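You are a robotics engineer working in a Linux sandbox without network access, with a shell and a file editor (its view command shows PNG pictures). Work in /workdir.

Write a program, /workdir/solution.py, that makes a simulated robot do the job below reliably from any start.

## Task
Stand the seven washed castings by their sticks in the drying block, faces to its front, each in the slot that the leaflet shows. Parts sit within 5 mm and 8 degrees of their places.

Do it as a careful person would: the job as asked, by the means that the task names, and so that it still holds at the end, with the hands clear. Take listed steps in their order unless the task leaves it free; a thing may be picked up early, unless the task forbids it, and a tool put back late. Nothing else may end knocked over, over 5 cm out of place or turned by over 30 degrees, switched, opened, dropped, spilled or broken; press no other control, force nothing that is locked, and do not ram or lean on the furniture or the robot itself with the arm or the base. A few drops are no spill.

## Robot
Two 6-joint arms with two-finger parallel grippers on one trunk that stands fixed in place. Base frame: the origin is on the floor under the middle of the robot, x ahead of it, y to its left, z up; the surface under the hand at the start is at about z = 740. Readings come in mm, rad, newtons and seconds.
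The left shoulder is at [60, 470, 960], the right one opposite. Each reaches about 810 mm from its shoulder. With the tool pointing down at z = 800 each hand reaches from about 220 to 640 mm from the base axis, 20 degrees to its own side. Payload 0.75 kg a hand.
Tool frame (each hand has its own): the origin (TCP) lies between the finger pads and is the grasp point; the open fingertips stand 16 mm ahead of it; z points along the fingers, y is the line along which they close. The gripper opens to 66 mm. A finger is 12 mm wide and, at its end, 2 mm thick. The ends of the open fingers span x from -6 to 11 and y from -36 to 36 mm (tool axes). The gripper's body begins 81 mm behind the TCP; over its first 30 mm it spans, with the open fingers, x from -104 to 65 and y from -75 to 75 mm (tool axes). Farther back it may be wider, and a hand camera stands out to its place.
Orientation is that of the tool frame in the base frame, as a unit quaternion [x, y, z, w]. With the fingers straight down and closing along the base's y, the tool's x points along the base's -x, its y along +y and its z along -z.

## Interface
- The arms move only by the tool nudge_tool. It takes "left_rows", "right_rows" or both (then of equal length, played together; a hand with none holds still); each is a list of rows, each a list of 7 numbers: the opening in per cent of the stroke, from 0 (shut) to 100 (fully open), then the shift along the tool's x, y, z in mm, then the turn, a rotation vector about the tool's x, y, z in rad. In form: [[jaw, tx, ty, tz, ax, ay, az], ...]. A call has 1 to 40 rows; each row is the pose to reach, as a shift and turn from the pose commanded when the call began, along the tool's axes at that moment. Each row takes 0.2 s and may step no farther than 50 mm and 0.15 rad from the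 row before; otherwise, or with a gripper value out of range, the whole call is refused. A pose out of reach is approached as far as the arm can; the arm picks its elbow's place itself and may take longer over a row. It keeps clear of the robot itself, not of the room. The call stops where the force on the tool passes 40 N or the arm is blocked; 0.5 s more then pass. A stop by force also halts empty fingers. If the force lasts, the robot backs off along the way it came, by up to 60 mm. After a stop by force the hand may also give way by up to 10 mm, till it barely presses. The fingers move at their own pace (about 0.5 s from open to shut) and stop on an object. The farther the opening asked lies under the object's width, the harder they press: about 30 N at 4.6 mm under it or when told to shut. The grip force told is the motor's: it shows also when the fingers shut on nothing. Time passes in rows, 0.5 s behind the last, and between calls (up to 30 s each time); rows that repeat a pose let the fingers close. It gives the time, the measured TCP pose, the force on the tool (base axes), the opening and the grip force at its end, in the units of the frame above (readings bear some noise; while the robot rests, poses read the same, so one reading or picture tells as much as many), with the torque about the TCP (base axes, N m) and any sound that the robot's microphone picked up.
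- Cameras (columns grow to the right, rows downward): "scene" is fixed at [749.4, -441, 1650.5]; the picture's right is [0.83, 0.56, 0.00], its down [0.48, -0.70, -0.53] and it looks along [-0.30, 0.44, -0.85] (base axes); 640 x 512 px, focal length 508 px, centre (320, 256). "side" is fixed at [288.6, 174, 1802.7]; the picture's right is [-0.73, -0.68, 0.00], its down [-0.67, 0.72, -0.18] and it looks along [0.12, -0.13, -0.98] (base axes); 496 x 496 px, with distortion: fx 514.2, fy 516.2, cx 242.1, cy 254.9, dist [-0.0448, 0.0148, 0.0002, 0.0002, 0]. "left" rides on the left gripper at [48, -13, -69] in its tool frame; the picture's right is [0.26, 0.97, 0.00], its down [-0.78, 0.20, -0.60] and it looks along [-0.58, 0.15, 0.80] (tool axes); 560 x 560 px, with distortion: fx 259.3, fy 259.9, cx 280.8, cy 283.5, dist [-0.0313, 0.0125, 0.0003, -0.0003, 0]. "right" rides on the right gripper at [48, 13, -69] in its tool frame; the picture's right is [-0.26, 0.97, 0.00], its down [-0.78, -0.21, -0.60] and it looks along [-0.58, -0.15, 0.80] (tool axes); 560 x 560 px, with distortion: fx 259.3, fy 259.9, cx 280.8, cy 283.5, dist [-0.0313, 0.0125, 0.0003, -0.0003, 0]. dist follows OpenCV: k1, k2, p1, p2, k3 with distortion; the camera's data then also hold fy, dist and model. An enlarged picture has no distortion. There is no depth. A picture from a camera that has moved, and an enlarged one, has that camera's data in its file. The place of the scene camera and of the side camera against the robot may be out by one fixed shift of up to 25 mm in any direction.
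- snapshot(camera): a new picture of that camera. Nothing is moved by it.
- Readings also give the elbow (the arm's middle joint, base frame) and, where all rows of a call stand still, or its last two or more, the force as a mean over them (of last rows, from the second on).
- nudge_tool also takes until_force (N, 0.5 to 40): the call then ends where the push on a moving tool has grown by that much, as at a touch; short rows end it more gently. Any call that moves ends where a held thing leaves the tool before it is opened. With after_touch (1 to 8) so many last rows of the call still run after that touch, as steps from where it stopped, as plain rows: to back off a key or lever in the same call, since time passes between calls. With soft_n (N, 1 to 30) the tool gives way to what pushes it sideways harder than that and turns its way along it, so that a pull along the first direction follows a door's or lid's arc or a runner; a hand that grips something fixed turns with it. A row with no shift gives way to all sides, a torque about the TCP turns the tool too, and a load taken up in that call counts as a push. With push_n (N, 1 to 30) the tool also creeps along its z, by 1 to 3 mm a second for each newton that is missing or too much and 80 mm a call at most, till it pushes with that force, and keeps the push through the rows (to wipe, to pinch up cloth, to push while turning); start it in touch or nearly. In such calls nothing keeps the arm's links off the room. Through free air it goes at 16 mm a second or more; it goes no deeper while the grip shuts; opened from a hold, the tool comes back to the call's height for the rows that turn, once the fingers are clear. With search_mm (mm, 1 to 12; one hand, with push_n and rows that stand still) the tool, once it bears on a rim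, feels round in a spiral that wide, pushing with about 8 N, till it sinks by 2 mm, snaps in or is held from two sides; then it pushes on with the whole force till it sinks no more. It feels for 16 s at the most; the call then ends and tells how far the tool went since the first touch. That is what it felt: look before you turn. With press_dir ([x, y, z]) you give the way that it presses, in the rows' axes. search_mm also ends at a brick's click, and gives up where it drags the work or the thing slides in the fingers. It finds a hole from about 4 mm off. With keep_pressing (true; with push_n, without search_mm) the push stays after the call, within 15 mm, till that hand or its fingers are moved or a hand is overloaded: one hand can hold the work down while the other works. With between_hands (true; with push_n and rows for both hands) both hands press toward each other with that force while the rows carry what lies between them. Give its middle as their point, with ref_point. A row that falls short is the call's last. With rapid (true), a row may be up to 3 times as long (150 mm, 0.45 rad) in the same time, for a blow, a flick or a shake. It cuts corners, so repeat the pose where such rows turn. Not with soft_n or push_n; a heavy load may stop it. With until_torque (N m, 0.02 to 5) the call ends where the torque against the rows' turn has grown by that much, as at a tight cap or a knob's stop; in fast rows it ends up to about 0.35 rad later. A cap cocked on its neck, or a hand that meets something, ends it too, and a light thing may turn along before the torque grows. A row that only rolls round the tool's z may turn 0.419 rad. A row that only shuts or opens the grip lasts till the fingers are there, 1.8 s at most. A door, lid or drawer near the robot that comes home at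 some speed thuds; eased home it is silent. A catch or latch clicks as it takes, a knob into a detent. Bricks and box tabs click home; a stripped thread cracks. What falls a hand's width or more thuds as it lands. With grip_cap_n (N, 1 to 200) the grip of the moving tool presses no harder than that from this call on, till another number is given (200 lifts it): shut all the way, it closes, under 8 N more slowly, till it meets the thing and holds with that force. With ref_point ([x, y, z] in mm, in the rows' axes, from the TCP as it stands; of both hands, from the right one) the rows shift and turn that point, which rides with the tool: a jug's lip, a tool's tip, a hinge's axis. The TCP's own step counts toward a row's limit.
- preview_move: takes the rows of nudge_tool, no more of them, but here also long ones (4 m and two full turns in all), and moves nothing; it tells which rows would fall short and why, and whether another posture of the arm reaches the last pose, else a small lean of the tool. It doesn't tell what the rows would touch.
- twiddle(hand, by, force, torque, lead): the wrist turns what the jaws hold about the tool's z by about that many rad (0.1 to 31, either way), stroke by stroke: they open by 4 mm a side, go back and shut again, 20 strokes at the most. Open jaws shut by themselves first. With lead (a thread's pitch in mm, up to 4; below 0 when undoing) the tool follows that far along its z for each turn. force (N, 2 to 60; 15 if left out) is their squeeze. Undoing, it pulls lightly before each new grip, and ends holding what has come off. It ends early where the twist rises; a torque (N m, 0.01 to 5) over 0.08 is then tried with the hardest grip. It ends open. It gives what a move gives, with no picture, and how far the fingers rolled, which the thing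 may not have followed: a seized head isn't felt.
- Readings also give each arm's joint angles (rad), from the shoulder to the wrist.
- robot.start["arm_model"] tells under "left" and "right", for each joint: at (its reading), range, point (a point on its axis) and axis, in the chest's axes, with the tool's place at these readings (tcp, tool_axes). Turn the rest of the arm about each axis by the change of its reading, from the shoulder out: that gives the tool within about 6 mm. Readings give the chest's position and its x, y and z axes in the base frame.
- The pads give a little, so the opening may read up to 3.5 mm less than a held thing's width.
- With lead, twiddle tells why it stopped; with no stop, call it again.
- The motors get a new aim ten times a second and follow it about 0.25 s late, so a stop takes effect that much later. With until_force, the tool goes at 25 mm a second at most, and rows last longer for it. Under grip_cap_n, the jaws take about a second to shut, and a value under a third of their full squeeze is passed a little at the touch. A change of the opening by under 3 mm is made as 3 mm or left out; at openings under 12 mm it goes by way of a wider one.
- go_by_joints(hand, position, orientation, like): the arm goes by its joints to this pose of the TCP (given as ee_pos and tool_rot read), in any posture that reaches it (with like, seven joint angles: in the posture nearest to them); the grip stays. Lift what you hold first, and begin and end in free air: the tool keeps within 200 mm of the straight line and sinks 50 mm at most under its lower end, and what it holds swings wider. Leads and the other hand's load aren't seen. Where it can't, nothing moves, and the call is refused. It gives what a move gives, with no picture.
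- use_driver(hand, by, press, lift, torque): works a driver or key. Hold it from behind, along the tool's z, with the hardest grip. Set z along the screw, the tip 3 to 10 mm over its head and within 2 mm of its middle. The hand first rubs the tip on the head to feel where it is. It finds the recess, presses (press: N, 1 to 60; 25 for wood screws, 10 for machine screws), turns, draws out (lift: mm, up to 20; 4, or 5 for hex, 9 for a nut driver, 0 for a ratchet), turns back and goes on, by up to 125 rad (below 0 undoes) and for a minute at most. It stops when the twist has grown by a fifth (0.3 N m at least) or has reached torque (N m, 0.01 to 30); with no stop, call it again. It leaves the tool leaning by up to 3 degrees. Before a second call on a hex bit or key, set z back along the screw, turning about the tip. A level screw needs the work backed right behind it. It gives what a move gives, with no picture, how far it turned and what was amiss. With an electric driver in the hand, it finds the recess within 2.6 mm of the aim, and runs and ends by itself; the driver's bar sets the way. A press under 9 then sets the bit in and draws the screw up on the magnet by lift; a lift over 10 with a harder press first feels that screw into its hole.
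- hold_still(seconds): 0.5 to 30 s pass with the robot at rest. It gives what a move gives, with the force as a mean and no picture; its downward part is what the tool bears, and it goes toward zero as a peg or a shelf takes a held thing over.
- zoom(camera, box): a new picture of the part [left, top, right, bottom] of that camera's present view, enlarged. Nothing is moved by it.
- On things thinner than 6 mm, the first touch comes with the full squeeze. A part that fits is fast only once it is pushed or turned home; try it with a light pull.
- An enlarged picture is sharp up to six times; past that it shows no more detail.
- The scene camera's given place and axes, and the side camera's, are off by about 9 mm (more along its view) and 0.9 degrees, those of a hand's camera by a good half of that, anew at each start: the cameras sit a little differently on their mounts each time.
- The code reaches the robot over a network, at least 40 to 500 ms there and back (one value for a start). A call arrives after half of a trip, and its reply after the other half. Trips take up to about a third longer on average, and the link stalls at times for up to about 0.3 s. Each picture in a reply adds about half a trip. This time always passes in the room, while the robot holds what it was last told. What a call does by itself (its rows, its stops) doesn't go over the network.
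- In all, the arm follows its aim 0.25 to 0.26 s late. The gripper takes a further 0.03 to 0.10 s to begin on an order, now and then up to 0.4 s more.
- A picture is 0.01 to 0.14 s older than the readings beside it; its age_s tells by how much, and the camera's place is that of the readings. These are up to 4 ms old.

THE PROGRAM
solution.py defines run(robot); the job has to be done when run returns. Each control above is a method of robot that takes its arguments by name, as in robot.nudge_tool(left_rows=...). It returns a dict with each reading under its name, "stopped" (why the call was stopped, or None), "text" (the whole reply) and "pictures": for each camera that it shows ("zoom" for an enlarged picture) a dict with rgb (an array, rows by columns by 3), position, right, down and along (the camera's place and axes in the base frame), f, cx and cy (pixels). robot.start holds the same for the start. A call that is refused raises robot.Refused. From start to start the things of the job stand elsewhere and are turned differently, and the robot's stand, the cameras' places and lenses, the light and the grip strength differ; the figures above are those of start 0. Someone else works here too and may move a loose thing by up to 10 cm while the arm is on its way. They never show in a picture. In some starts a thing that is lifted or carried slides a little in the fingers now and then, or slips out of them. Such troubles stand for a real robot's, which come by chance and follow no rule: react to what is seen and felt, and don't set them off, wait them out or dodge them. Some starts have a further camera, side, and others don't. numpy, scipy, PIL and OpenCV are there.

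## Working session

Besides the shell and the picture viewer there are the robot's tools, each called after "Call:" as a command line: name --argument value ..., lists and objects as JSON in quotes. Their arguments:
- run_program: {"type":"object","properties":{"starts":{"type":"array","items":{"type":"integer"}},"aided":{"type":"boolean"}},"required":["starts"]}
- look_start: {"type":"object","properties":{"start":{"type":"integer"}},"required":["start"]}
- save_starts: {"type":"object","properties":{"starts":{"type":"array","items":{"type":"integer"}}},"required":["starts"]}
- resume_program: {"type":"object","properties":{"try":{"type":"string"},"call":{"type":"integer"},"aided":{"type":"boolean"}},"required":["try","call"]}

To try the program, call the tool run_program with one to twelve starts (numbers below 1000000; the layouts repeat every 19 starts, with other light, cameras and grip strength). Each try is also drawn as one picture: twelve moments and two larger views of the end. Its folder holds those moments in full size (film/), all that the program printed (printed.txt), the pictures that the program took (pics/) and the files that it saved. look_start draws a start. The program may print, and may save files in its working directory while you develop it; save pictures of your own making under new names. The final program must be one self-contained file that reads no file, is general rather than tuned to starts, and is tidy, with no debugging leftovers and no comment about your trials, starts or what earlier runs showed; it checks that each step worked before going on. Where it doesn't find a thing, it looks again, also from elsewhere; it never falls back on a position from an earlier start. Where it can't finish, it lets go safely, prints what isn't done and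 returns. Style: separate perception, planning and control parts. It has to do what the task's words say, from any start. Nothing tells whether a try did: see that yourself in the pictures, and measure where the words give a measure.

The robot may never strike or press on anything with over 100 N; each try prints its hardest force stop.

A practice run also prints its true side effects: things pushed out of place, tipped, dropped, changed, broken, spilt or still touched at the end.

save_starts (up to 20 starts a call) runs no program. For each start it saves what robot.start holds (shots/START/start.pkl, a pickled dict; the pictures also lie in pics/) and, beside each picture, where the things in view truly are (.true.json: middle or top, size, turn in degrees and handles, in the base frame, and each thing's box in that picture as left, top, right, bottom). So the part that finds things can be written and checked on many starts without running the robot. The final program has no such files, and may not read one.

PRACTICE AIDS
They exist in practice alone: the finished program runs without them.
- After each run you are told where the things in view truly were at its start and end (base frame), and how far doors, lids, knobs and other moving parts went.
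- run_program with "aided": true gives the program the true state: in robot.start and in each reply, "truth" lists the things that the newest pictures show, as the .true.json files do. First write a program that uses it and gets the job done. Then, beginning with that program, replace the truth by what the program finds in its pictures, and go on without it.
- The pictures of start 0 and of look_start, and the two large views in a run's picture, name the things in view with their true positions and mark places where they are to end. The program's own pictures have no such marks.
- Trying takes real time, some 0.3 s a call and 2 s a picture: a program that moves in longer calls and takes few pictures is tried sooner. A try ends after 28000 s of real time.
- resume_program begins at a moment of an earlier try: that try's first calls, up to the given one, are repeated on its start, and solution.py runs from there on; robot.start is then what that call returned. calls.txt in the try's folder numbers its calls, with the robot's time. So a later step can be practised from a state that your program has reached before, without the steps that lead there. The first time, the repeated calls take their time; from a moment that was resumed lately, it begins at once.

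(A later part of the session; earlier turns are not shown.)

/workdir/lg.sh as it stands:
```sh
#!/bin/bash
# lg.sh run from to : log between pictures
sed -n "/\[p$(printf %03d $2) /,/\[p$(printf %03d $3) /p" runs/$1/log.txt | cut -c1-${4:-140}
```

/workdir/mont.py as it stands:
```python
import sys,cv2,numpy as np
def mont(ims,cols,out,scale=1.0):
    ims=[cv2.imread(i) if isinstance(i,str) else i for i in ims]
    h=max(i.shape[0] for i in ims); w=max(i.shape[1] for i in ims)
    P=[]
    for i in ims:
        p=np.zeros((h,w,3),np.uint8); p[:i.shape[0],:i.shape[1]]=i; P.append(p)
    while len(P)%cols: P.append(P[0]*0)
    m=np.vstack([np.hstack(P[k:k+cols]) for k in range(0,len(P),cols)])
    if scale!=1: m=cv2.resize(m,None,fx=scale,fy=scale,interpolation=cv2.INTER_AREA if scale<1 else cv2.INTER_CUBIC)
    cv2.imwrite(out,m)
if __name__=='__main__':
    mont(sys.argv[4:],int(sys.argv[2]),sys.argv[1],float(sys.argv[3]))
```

Call:
run_program --starts '[4,1,11]'

```text
start 4: the program ran to its end; ended at 576 s after 298 calls; force stops 0; side effects: none; picture: runs/014_start4/film.png
truly, at the start (base frame, mm): drying block middle [443.0, -5.0, 771.0], turned -90.0 degrees; washed stone portal middle [379.0, 390.0, 764.0], turned -90.0 degrees; washed brick portal middle [376.0, 260.0, 764.0], turned -90.0 degrees; washed bridge face middle [376.0, -282.0, 764.0], turned -90.0 degrees; washed left-hand stone wall middle [327.0, -87.0, 764.0], turned -90.0 degrees; washed right-hand stone wall middle [383.0, -413.0, 764.0], turned -90.0 degrees; washed left-hand brick wall middle [327.0, 123.0, 764.0], turned -90.0 degrees; washed right-hand brick wall middle [327.0, 12.0, 764.0], turned -90.0 degrees; long work board middle [375.0, -5.0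, 750.0], turned -90.0 degrees
truly, at the end (base frame, mm): drying block middle [443.0, -5.0, 771.0], turned -90.0 degrees; washed stone portal middle [416.0, 118.0, 827.0], turned -90.0 degrees; washed brick portal middle [417.0, 5.0, 824.0], turned -90.0 degrees; washed bridge face middle [417.0, -121.0, 824.0], turned -90.0 degrees; washed left-hand stone wall middle [460.0, 131.0, 831.0], turned -90.0 degrees; washed right-hand stone wall middle [460.0, 39.0, 831.0], turned -90.0 degrees; washed left-hand brick wall middle [460.0, -49.0, 831.0], turned -90.0 degrees; washed right-hand brick wall middle [460.0, -141.0, 831.0], turned -90.0 degrees; yellow plug middle [341.0, 608.0, 746.0], turned -91.0 degrees; red plug middle [293.0, 625.0, 746.0], turned -91.0 degrees; blue plug middle [341.0, 642.0, 746.0], turned -91.0 degrees; red lead middle [571.0, 624.0, 742.0]; white lead middle [571.0, 658.0, 742.0]; yellow lead middle [619.0, 607.0, 742.0]; blue lead middle [619.0, 641.0, 742.0]; green lead middle [571.0, 692.0, 742.0]

start 1: the program ran to its end; ended at 680 s after 375 calls; force stops 0; side effects: none; picture: runs/014_start1/film.png
truly, at the start (base frame, mm): drying block middle [493.0, -55.0, 771.0], turned -90.0 degrees; washed stone portal middle [429.0, 340.0, 764.0], turned -90.0 degrees; washed brick portal middle [426.0, 210.0, 764.0], turned -90.0 degrees; washed bridge face middle [426.0, -332.0, 764.0], turned -90.0 degrees; washed left-hand stone wall middle [377.0, -137.0, 764.0], turned -90.0 degrees; washed right-hand stone wall middle [433.0, -463.0, 764.0], turned -90.0 degrees; washed left-hand brick wall middle [377.0, 73.0, 764.0], turned -90.0 degrees; washed right-hand brick wall middle [377.0, -38.0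, 764.0], turned -90.0 degrees; long work board middle [425.0, -55.0, 750.0], turned -90.0 degrees
truly, at the end (base frame, mm): drying block middle [494.0, -56.0, 771.0], turned -90.0 degrees; washed stone portal middle [467.0, 69.0, 827.0], turned -90.0 degrees; washed brick portal middle [467.0, -45.0, 824.0], turned -90.0 degrees; washed bridge face middle [467.0, -173.0, 824.0], turned -90.0 degrees; washed left-hand stone wall middle [510.0, 80.0, 831.0], turned -90.0 degrees; washed right-hand stone wall middle [510.0, -11.0, 831.0], turned -90.0 degrees; washed left-hand brick wall middle [510.0, -100.0, 831.0], turned -90.0 degrees; washed right-hand brick wall middle [510.0, -191.0, 831.0], turned -90.0 degrees; red lead middle [621.0, 574.0, 742.0]; long work board middle [425.0, -55.0, 750.0], turned -90.0 degrees; white lead middle [621.0, 608.0, 742.0]; yellow lead middle [669.0, 557.0, 742.0]; green lead middle [621.0, 642.0, 742.0]; blue lead middle [669.0, 591.0, 742.0]
23 EVENT the block isn't where it was
72 EVENT the brick portal has moved in the fingers
74 EVENT moved in hand None

start 11: the program ran to its end; ended at 794 s after 443 calls; force stops 0; side effects: none; picture: runs/014_start11/film.png
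truly, at the start (base frame, mm): drying block middle [443.0, -5.0, 771.0], turned -90.0 degrees; washed stone portal middle [379.0, 390.0, 764.0], turned -90.0 degrees; washed brick portal middle [376.0, 260.0, 764.0], turned -90.0 degrees; washed bridge face middle [376.0, -282.0, 764.0], turned -90.0 degrees; washed left-hand stone wall middle [327.0, -87.0, 764.0], turned -90.0 degrees; washed right-hand stone wall middle [383.0, -413.0, 764.0], turned -90.0 degrees; washed left-hand brick wall middle [327.0, 123.0, 764.0], turned -90.0 degrees; washed right-hand brick wall middle [327.0, 12.0, 764.0], turned -90.0 degrees; long work board middle [375.0, -5.0, 750.0], turned -90.0 degrees; drying leaflet middle [687.0, 24.0, 873.0], turned -81.0 degrees; red lead middle [571.0, 624.0, 742.0]; yellow lead middle [619.0, 607.0, 742.0]
truly, at the end (base frame, mm): drying block middle [443.0, -5.0, 771.0], turned -90.0 degrees; washed stone portal middle [416.0, 118.0, 827.0], turned -90.0 degrees; washed brick portal middle [417.0, 7.0, 824.0], turned -90.0 degrees; washed bridge face middle [417.0, -122.0, 824.0], turned -90.0 degrees; washed left-hand stone wall middle [460.0, 131.0, 831.0], turned -90.0 degrees; washed right-hand stone wall middle [460.0, 40.0, 831.0], turned -90.0 degrees; washed left-hand brick wall middle [461.0, -49.0, 831.0], turned -90.0 degrees; washed right-hand brick wall middle [461.0, -140.0, 831.0], turned -90.0 degrees; red lead middle [571.0, 624.0, 742.0]; white lead middle [571.0, 658.0, 742.0]; yellow lead middle [619.0, 607.0, 742.0]; blue lead middle [619.0, 641.0, 742.0]; green lead middle [571.0, 692.0, 742.0]; black lead middle [619.0, 675.0, 742.0]
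37 EVENT the right arm was stopped: stopped in row 8 (right hand): the held thing left the tool; the commanded pose is now the measured one
84 EVENT stall
86 EVENT stall
88 EVENT stall
90 EVENT stall
92 EVENT stall
93 EVENT the bridge face's stick doesn't go into its slot
95 EVENT moved in hand None
99 EVENT the right arm was stopped: stopped in row 7 (right hand): the held thing left the tool; the commanded pose is now the measured one
```

View /workdir/runs/014_start4/film.png

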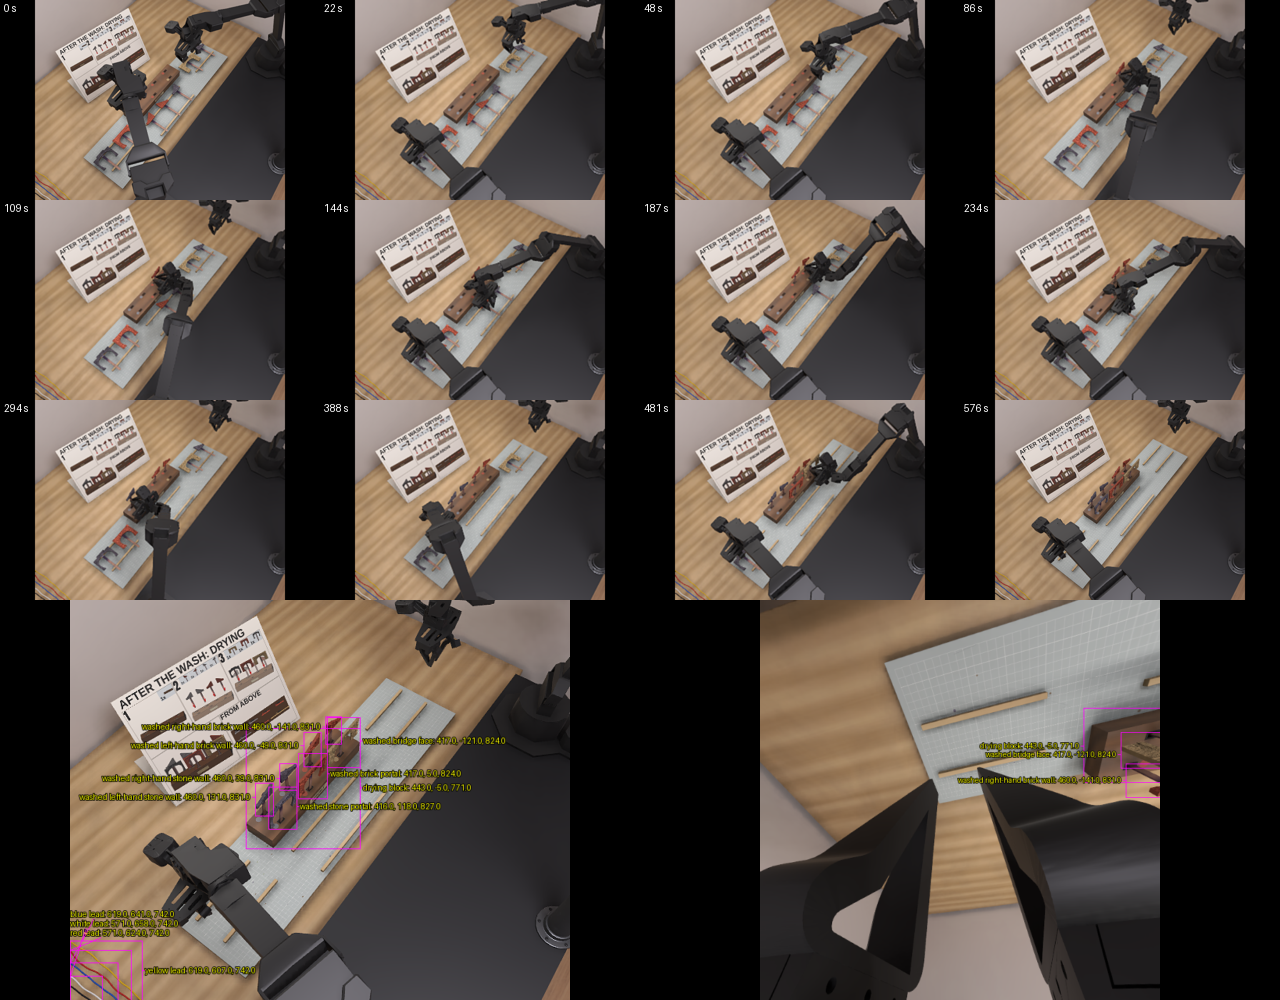

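```bash
cd /workdir && ./lg.sh 014_start1 21 24 130 | grep -v "miss \["; echo; ./lg.sh 014_start1 69 77 130 | grep -v "miss \[.*turn"
```

```text
  [p021 right f=699 tcp [-56.6  21.1 770.7]]
held [-0.41  0.23 -0.    0.02 -0.   -0.26 -0.05] [0.94 0.92]
  t=73.4 right tcp [-55.5  22.8 789.7] o 8.7 F [4.1, 4.4, -1.8] e [ 0 58 -4 -3 -1 -3]  
  t=76.0 right tcp [-107.3   24.1  885.9] o 8.7 F [4.8, 7.6, -0.5] e [ 0 44  7 -5 -9 -3]  
  [p022 right f=692 tcp [-107.3   23.9  885.6]]
held [-0.01 -0.17  0.    0.15  0.1  -0.08  0.05] [1. 1.]
  t=82.9 right tcp [  48.2 -132.4  885.4] o 8.7 F [0.5, 0.8, 1.7] e [ 5  3 -4  9 -5 -7]  
  [p023 right f=259 tcp [  46.9 -132.2  885.9]]
held [ 0.    0.05 -0.    0.12 -0.47  0.13 -0.02] [0.91 1.  ]
block marks [-7.   1.1  8. ] 0.65064603
EVENT the block isn't where it was
  t=85.6 right tcp [  48.  -132.5  916.7] o 8.7 F [0.9, 1.7, -3.3] e [ 0 35  9  6 -1 -9]  
  t=87.7 right tcp [  17.9 -132.1  939.6] o 8.7 F [3.1, 3.0, -2.4] e [ 1 39 -3  5 -6  4]  
  [p024 right f=692 tcp [  16.7 -132.6  938.6]]

  [p069 left f=259 tcp [  1.2 265.9 783.7]]
learn left [-0.81  0.02  0.28 -0.04 -0.37  0.02] 1 [0.78 0.53 0.34 0.18 0.35 0.09]
fit casting [-56.7 265.  761. ] [ 0.  0. -0.] [array([0.83, 0.99])]
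  t=442.9 left tcp [ -1.2 265.1 773. ] o 23.7 F [0.6, 0.0, 1.6] e [-4  5  4 -3 -1 -1]  
  t=444.7 left tcp [ -5.1 266.8 776. ] o 23.7 F [5.4, -2.9, -2.1] e [-5 43  2  1 -7 -2]  
  t=446.5 left tcp [ -3.3 266.3 768.6] o 23.7 F [-4.9, 2.5, 2.4] e [ 3  6 14 -5  4  4]  
pick miss [ 2.73 -1.31  0.62] [-0.24 -0.5   0.1 ]
  t=447.7 left tcp [ -5.8 267.8 776.2] o 23.7 F [5.0, -3.3, -2.1] e [-5 46 -1 -1  0 -4]  
  t=449.5 left tcp [ -0.8 266.3 769.1] o 23.7 F [-4.9, 2.3, 2.5] e [-1  6 13 -3  5  1]  
pick miss [ 0.2  -1.27  0.24] [ 0.08 -0.26 -0.09]
  t=450.9 left tcp [  0.  265.7 769.4] o 8.7 F [-4.7, 2.6, 2.0] e [-1  7 10 -2  4  1]  
  [p070 left f=751 tcp [  0.3 265.8 769. ]]
held [-0.24 -0.07 -0.    0.   -0.   -0.01 -0.17] [0.94 0.9 ]
  t=453.3 left tcp [ -1.6 266.2 785.5] o 8.7 F [-1.7, 0.7, -3.9] e [-2 50  3 -3  0 -2]  
  t=455.9 left tcp [-51.4 266.4 878.7] o 8.7 F [5.0, -3.6, -2.4] e [ -3  38   8  -9 -12  -2]  
  [p071 left f=747 tcp [-51.6 266.6 879. ]]
held [ 0.   -0.35 -0.    0.01 -0.67 -0.24  0.08] [1. 1.]
  t=461.3 left tcp [  1.5  13.6 878.2] o 8.7 F [-2.1, 5.5, 1.9] e [-1  7 22  4 -4  8]  
  [p072 left f=259 tcp [  1.1  13.8 878.5]]
held [-0.   -0.18  0.    0.01  5.37  0.65 -0.09] [0.91 0.18]
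EVENT the brick portal has moved in the fingers
  t=463.7 left tcp [  1.5  13.2 908.6] o 8.7 F [1.8, -1.4, -2.6] e [-1 48 19  0 -8  7]  
  t=465.7 left tcp [-28.1  12.1 932.2] o 8.7 F [2.3, -7.2, -1.0] e [-1 53 -1 -2 -4  8]  
  [p073 left f=751 tcp [-29.   13.1 927.3]]
held [-0.01 -0.37  0.    0.01 11.04  0.98 -0.17] [0.85 0.2 ]
  [p074 left f=259 tcp [-29.   13.1 927. ]]
search held -33.0 -3.0 53.18794956803322 1517
EVENT moved in hand None
lay down [-52. 270. 761.] -59.17989498425008 -40.0
  t=472.6 left tcp [-55.3 268.9 881.9] o 8.7 F [2.5, -4.3, -1.8] e [ -6  32  -7  12   4 -15]  
  [p075 left f=475 tcp [-55.4 269.6 882.1]]
learn left [ 3.64  1.   -0.91 -0.24 -0.23  0.25] 1 [0.53 0.87 0.76 0.2  0.23 0.15]
  t=475.7 left tcp [ -5.  265.8 818.6] o 8.7 F [-4.5, 2.7, 4.4] e [-4  2 10 -4 -6  0]  
  t=478.3 left tcp [ -6.4 271.1 802.6] o 9.0 F [-0.3, -1.1, 3.8] e [-4 -2 -3  3 -2 -4]  
  t=481.7 left tcp [ -4.3 269.4 777.6] o 8.7 F [-1.3, 3.0, 7.5] e [-2 -5  3  6  4 -5]  
lay miss [-2.84  0.99 -6.83]
  t=482.9 left tcp [ -4.6 270.5 773.2] o 9.0 F [-0.8, 0.0, 8.6] e [ -4 -10   1   1   2  -7]  
lay miss [-2.54 -0.11 -2.48]
  t=483.9 left tcp [ -4.4 270.1 770.5] o 8.7 F [0.2, -0.3, 8.1] e [ -5  -8   0 -16  -1  10]  
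lay miss [-2.76  0.29  0.25]
  t=484.9 left tcp [ -4.3 269.9 770.6] o 8.7 F [0.6, -1.2, -1.5] e [ -2  18   3  10  -4 -11]  
  t=486.1 left tcp [ -4.1 269.8 770.8] o 23.7 F [0.5, -0.8, -1.8] e [-2 18  3  5 -3 -9]  
  t=489.9 left tcp [-56.9 270.9 881.2] o 23.7 F [3.0, -1.7, -2.0] e [-2 31 -2 -3 -3 11]  
MOVE 5 left 50 25 None
  t=495.2 left tcp [-48.7 267.8 877.4] o 23.7 F [-4.7, 2.7, -0.5] e [  4   3  16  -7 -10   3]  
  t=497.6 left tcp [-11.7 268.6 814.3] o 23.7 F [-4.9, 2.5, 1.5] e [ 4 11  3 -1 11  4]  
  [p076 left f=259 tcp [-11.2 268.7 814.3]]
learn left [-4.47 -2.81  1.89 -0.21  0.19 -0.56] 1 [1.11 0.5  0.36 0.14 0.41 0.07]
fit casting [-54.6 268.4 761. ] [ 0.   0.  -0.1] [array([0.62, 0.99])]
  t=500.0 left tcp [  0.5 268.9 783.5] o 23.7 F [-4.5, 2.5, 2.4] e [ 2  5 14 -1  3 -1]  
  [p077 left f=259 tcp [  0.8 269.2 783.4]]
```

```bash
cd /workdir && python mont.py v/o.png 3 0.75 runs/014_start1/p0{23,72,73,74,75}.png runs/014_start11/p095.png; ./lg.sh 014_start11 79 99 130 | grep -v "miss \[.*turn" | grep -v "^  t=\|block marks\|shares" | head -90
```

```text
  [p079 right f=259 tcp [ -15.1 -277.5  814.8]]
learn right [-3.95  0.63 -2.08 -0.26  0.17 -0.04] 1 [0.98 0.48 0.26 0.13 0.35 0.06]
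fit casting [ -56.7 -276.9  761. ] [-0.  -0.  -0.3] [array([0.49, 0.87])]
  [p080 right f=259 tcp [  -0.  -278.1  782.8]]
learn right [-0.5   0.12 -0.33  0.08 -0.09 -0.04] 1 [0.73 0.45 0.29 0.14 0.32 0.08]
fit casting [ -56.7 -277.   761. ] [ 0.   0.  -0.2] [array([0.82, 0.95])]
pick miss [ 0.9   0.53 -0.24] [ 0.03 -0.22 -0.02]
  [p081 right f=822 tcp [  -0.7 -277.2  769.3]]
held [-0.1   0.72 -0.    0.    0.    0.1  -0.1 ] [0.97 0.93]
  [p082 right f=818 tcp [ -50.5 -278.   878.5]]
held [-0.   -0.2   0.    0.06 -0.45 -0.33  0.02] [0.93 0.88]
  [p083 right f=259 tcp [   1.4 -118.2  878.9]]
held [-0.02 -0.16  0.01 -0.07  9.29 -2.42 -0.29] [0.83 0.71]
learn right [ 4.44  0.21  4.02  0.24 -0.41 -0.39] 2 [0.11 0.21 0.2  0.04 0.06 0.07]
  [p084 right f=695 tcp [  38.2 -118.9  854.3]]
held [-0.02  0.02  0.01 -0.11  8.94 -2.01 -0.24] [1.   0.95]
learn right [-0.1   0.63 -0.27  0.03 -0.01 -0.02] 0 [0.37 0.35 0.36 0.09 0.1  0.17]
slot miss [0.14 0.92] 5.6 [-0.29  0.28 -0.14]
bow 1.6
sink 6.0 1.5 [-3.94 -5.29] [ 0.01  1.37 -0.79]
sink 11.0 0.8 [-8.07 -9.6 ] [-0.32  2.55 -1.2 ]
sink 16.0 -0.6 [-12.42 -15.52] [-0.99  4.4  -1.46]
EVENT stall
  [p085 right f=259 tcp [  45.2 -104.   843.1]]
  [p086 right f=653 tcp [  37.3 -119.6  853.6]]
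held [-0.    0.09 -0.   -0.06 -9.2   1.3  -0.15] [0.9  0.98]
learn right [ 0.23  0.18  0.51  0.03 -0.05 -0.02] 0 [0.41 0.33 0.27 0.08 0.08 0.18]
slot miss [-0.39  0.01] 3.4 [ 0.37 -0.08 -0.2 ]
bow 3.0
sink 6.0 3.0 [-5.47 -4.3 ] [ 0.28  0.94 -0.79]
sink 11.0 2.8 [-10.81  -6.9 ] [ 0.02  2.22 -1.09]
sink 16.0 2.1 [-17.65 -11.79] [-0.61  4.17 -1.35]
EVENT stall
  [p087 right f=259 tcp [  51.8 -107.9  847.6]]
  [p088 right f=705 tcp [  37.7 -119.2  854.1]]
held [-0.02 -0.05  0.01 -0.08  8.09 -0.56 -0.16] [0.93 1.  ]
learn right [-0.27 -0.   -0.73 -0.04  0.01 -0.03] 0 [0.38 0.36 0.36 0.09 0.1  0.17]
slot miss [-0.68  0.76] 3.6 [ 0.08 -0.3  -0.02]
slot miss [0.78 1.13] 5.4 [-0.45  0.32 -0.4 ]
slot miss [-0.26 -1.49] 3.5 [ 0.43 -0.31  0.09]
bow 1.1
sink 6.0 1.0 [-1.82 -2.98] [ 0.39  1.03 -0.09]
sink 11.0 0.6 [-6.48 -6.53] [ 0.01  2.55 -0.39]
sink 16.0 -0.0 [-14.73  -9.29] [-0.47  4.32 -0.34]
EVENT stall
  [p089 right f=259 tcp [  47.9 -109.7  843.8]]
  [p090 right f=702 tcp [  37.  -119.1  851.2]]
held [ 0.01  0.13 -0.   -0.03  3.37  1.36 -0.08] [0.97 1.  ]
learn right [ 0.04 -0.19  0.39  0.05 -0.01  0.04] 0 [0.43 0.4  0.28 0.09 0.08 0.21]
slot miss [0.18 0.55] 5.2 [-0.12  0.04  0.  ]
bow 0.4
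sink 6.0 0.3 [-8.08 -3.92] [ 0.49  1.39 -0.41]
sink 11.0 0.1 [-12.38  -7.53] [-0.08  2.75 -0.85]
sink 16.0 -0.8 [-18.88 -11.85] [-0.68  4.43 -1.03]
EVENT stall
  [p091 right f=259 tcp [  51.6 -108.   842.8]]
  [p092 right f=641 tcp [  36.5 -119.4  853.7]]
held [ 0.01 -0.1  -0.    0.03 -1.18  1.04 -0.  ] [0.93 0.83]
learn right [ 0.11 -0.09  0.49  0.02  0.02  0.04] 0 [0.43 0.39 0.25 0.08 0.08 0.22]
slot miss [ 0.72 -0.62] 3.7 [ 0.27  0.1  -0.22]
slot miss [0.03 1.61] 5.1 [-0.51  0.1   0.05]
slot miss [-0.48 -0.88] 3.2 [ 0.46 -0.25  0.06]
bow -0.4
sink 6.0 -0.3 [ 1.22 -2.72] [ 0.53  0.97 -0.59]
sink 11.0 -1.4 [-4.48 -5.17] [ 0.47  2.22 -0.77]
sink 16.0 -4.5 [-12.25  -7.04] [ 0.22  3.92 -0.8 ]
sink 6.0 -5.2 [-14.35  -9.02] [ 0.24  4.58 -0.94]
sink 11.0 -6.7 [-18.14 -13.13] [-0.4   5.86 -1.27]
sink 16.0 -7.5 [-21.73 -19.2 ] [-0.77  7.78 -1.71]
EVENT stall
  [p093 right f=259 tcp [  51.1 -100.   835.4]]
EVENT the bridge face's stick doesn't go into its slot
  [p094 right f=818 tcp [  21.2 -100.4  910. ]]
held [-0.    0.56  0.   -0.01  4.65 -1.8  -0.03] [0.16 0.07]
  [p095 right f=259 tcp [  21.2 -100.4  910. ]]
search held 33.0 93.5 4.881827399134636 129
EVENT moved in hand None
lay down [ -52. -280.  761.] -59.5567115734283 -40.0
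  [p096 right f=475 tcp [ -59.5 -280.7  880. ]]
learn right [ 0.14 -1.01 -1.6  -0.14  0.13 -0.03] 0 [0.53 0.84 0.76 0.2  0.24 0.16]
lay miss [-2.23 -0.21 -5.54]
lay miss [-2.47 -0.2  -2.56]
lay miss [-1.88 -0.39  0.3 ]
MOVE 6 right 50 25 None
  [p097 right f=259 tcp [  -9.3 -282.6  813.8]]
learn right [-4.15  2.21 -1.18 -0.16  0.26  0.23] 1 [0.89 0.5  0.27 0.14 0.32 0.07]
fit casting [ -47.6 -277.9  761. ] [-0.   0.  -0.3] [array([0.3 , 0.88])]
  [p098 right f=259 tcp [   9.5 -279.4  783.2]]
learn right [-0.26  0.14 -0.28  0.01  0.01 -0.02] 0 [0.63 0.44 0.29 0.14 0.27 0.08]
fit casting [ -47.6 -277.9  761. ] [ 0.   0.  -0.2] [array([0.68, 0.99])]
```

View /workdir/v/o.png

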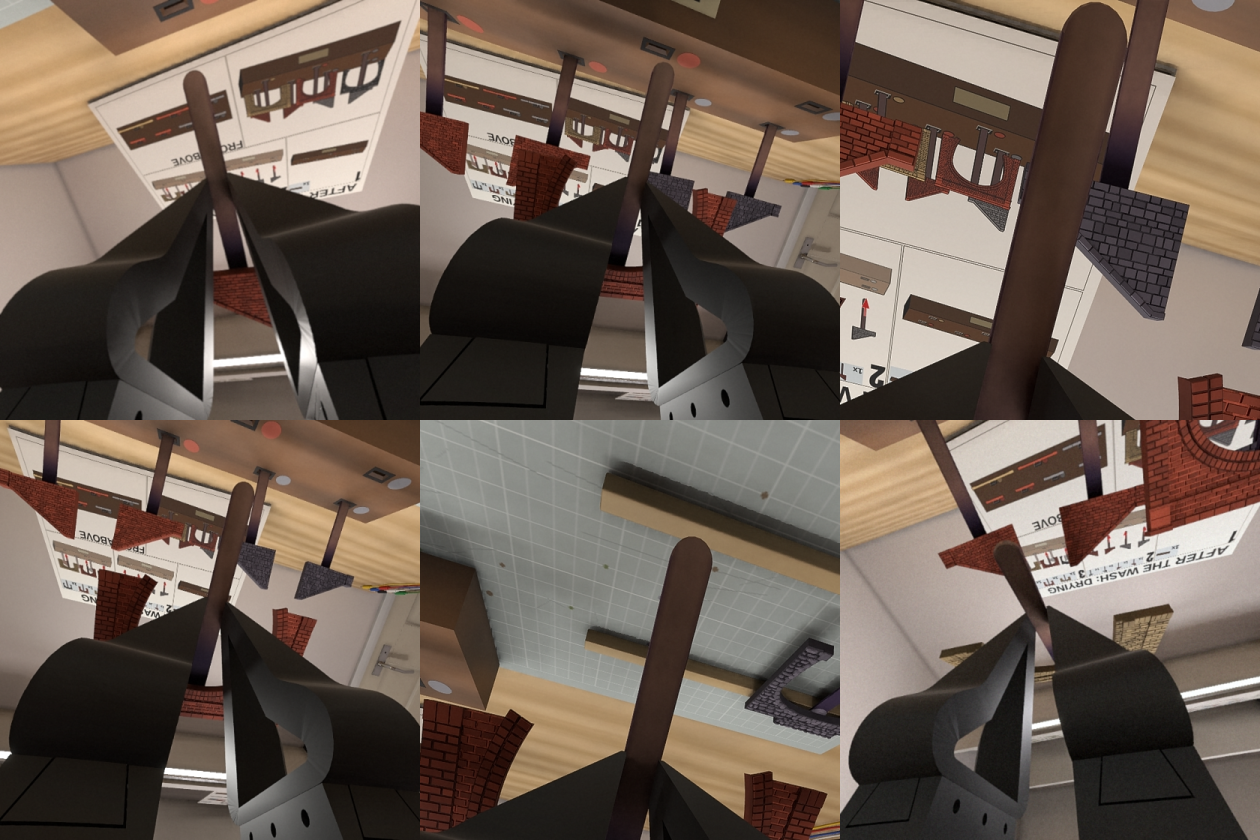

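```bash
cd /workdir && ls && wc -l src/* && cat build.py dev.py ed.py
```

```text
build.py
dev.py
ed.py
exp1.py
explib.py
geo.py
grid.py
kin.py
layouts.json
lg.sh
mont.py
ov.py
pics
poses11.py
rl.py
runs
shots
sol.py
solution.py
src
src_v1
start0
t1.py
t2.py
t3.py
t4.py
t5.py
t6.py
t7.py
t8.py
t_avg.py
t_avg2.py
t_blk.py
t_board.py
t_col.py
t_dbg.py
t_find.py
t_fing.py
t_mount.py
t_plan.py
v
   26 src/00_head.py
   95 src/10_things.py
   98 src/20_geometry.py
   99 src/30_view.py
  130 src/32_edges.py
  125 src/34_board.py
  243 src/36_find.py
  102 src/38_held.py
  103 src/40_chain.py
  132 src/45_room.py
  140 src/50_plan.py
  222 src/60_arm.py
  270 src/70_job.py
 1785 total
import glob,sys
src=''.join(open(f).read() for f in sorted(glob.glob('/workdir/src/*.py'))).rstrip('\n')+'\n'
open('/workdir/sol.py','w').write(src)
if len(sys.argv)>1:
    open('/workdir/solution.py','w').write(src+''.join('\n'+open(a).read() for a in sys.argv[1:] if a!='final'))


# ---- development hooks ----
import pickle as _pickle, time as _time
np.set_printoptions(suppress=True, linewidth=220, precision=2)
_LOG, _TXT, _N = [], open("log.txt", "w"), [0]


def trace(*w):
    if w[0] == "picture":
        arm, p = w[1], w[2]; _N[0] += 1
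        cv2.imwrite(f"p{_N[0]:03d}.png", p["rgb"][..., ::-1])
        _LOG.append(("picture", _N[0], arm.side, {k: v for k, v in p.items() if k != "rgb"}, arm.pose(), arm.mount, arm.opening, arm.cast, arm.joints, arm.camera_doubt()))
        print(f"  [p{_N[0]:03d} {arm.side} f={p['f']:.0f} tcp {arm.pose()[:3, 3].round(1)}]", file=_TXT)
    elif w[0] == "play":
        arm, r = w[1], w[2]; h = arm.side
        print(f"  t={r['t']} {h} tcp {arm.pose()[:3, 3].round(1)} o {arm.opening} F {r[h + '_contact_force']} e {(1e3 * (arm.joints - arm.aim)).round().astype(int)} {r['stopped'] or ''} {r.get('sound') or r.get('sounds') or ''}", file=_TXT)
        _LOG.append(("play", h, {k: v for k, v in r.items() if k != "pictures"}, arm.aim, arm.joints))
    elif w[0] in ("fix", "follow", "keep"):
        _LOG.append(w)
        if w[0] == "follow": print("      miss", (1e3 * (w[4] - w[2])).round().astype(int), "turn", (1e3 * w[3]).round().astype(int), file=_TXT)
    else:
        print(*w, file=_TXT)
        if str(w[0]).startswith("EVENT"): print(_N[0], *w)
    _TXT.flush()


_run = run


def run(robot):
    try:
        _run(robot)
    finally:
        _pickle.dump(_LOG, open("log.pkl", "wb"))
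def sub(f,a,b,cnt=1):
    f='/workdir/src/'+f if not f.startswith('/') else f
    s=open(f).read(); assert a in s,(f,a); open(f,'w').write(s.replace(a,b,cnt))
def between(f,a,b,new):
    f='/workdir/src/'+f if not f.startswith('/') else f
    s=open(f).read(); i=s.index(a); j=s.index(b,i) if b else len(s); open(f,'w').write(s[:i]+new+s[j:])
```

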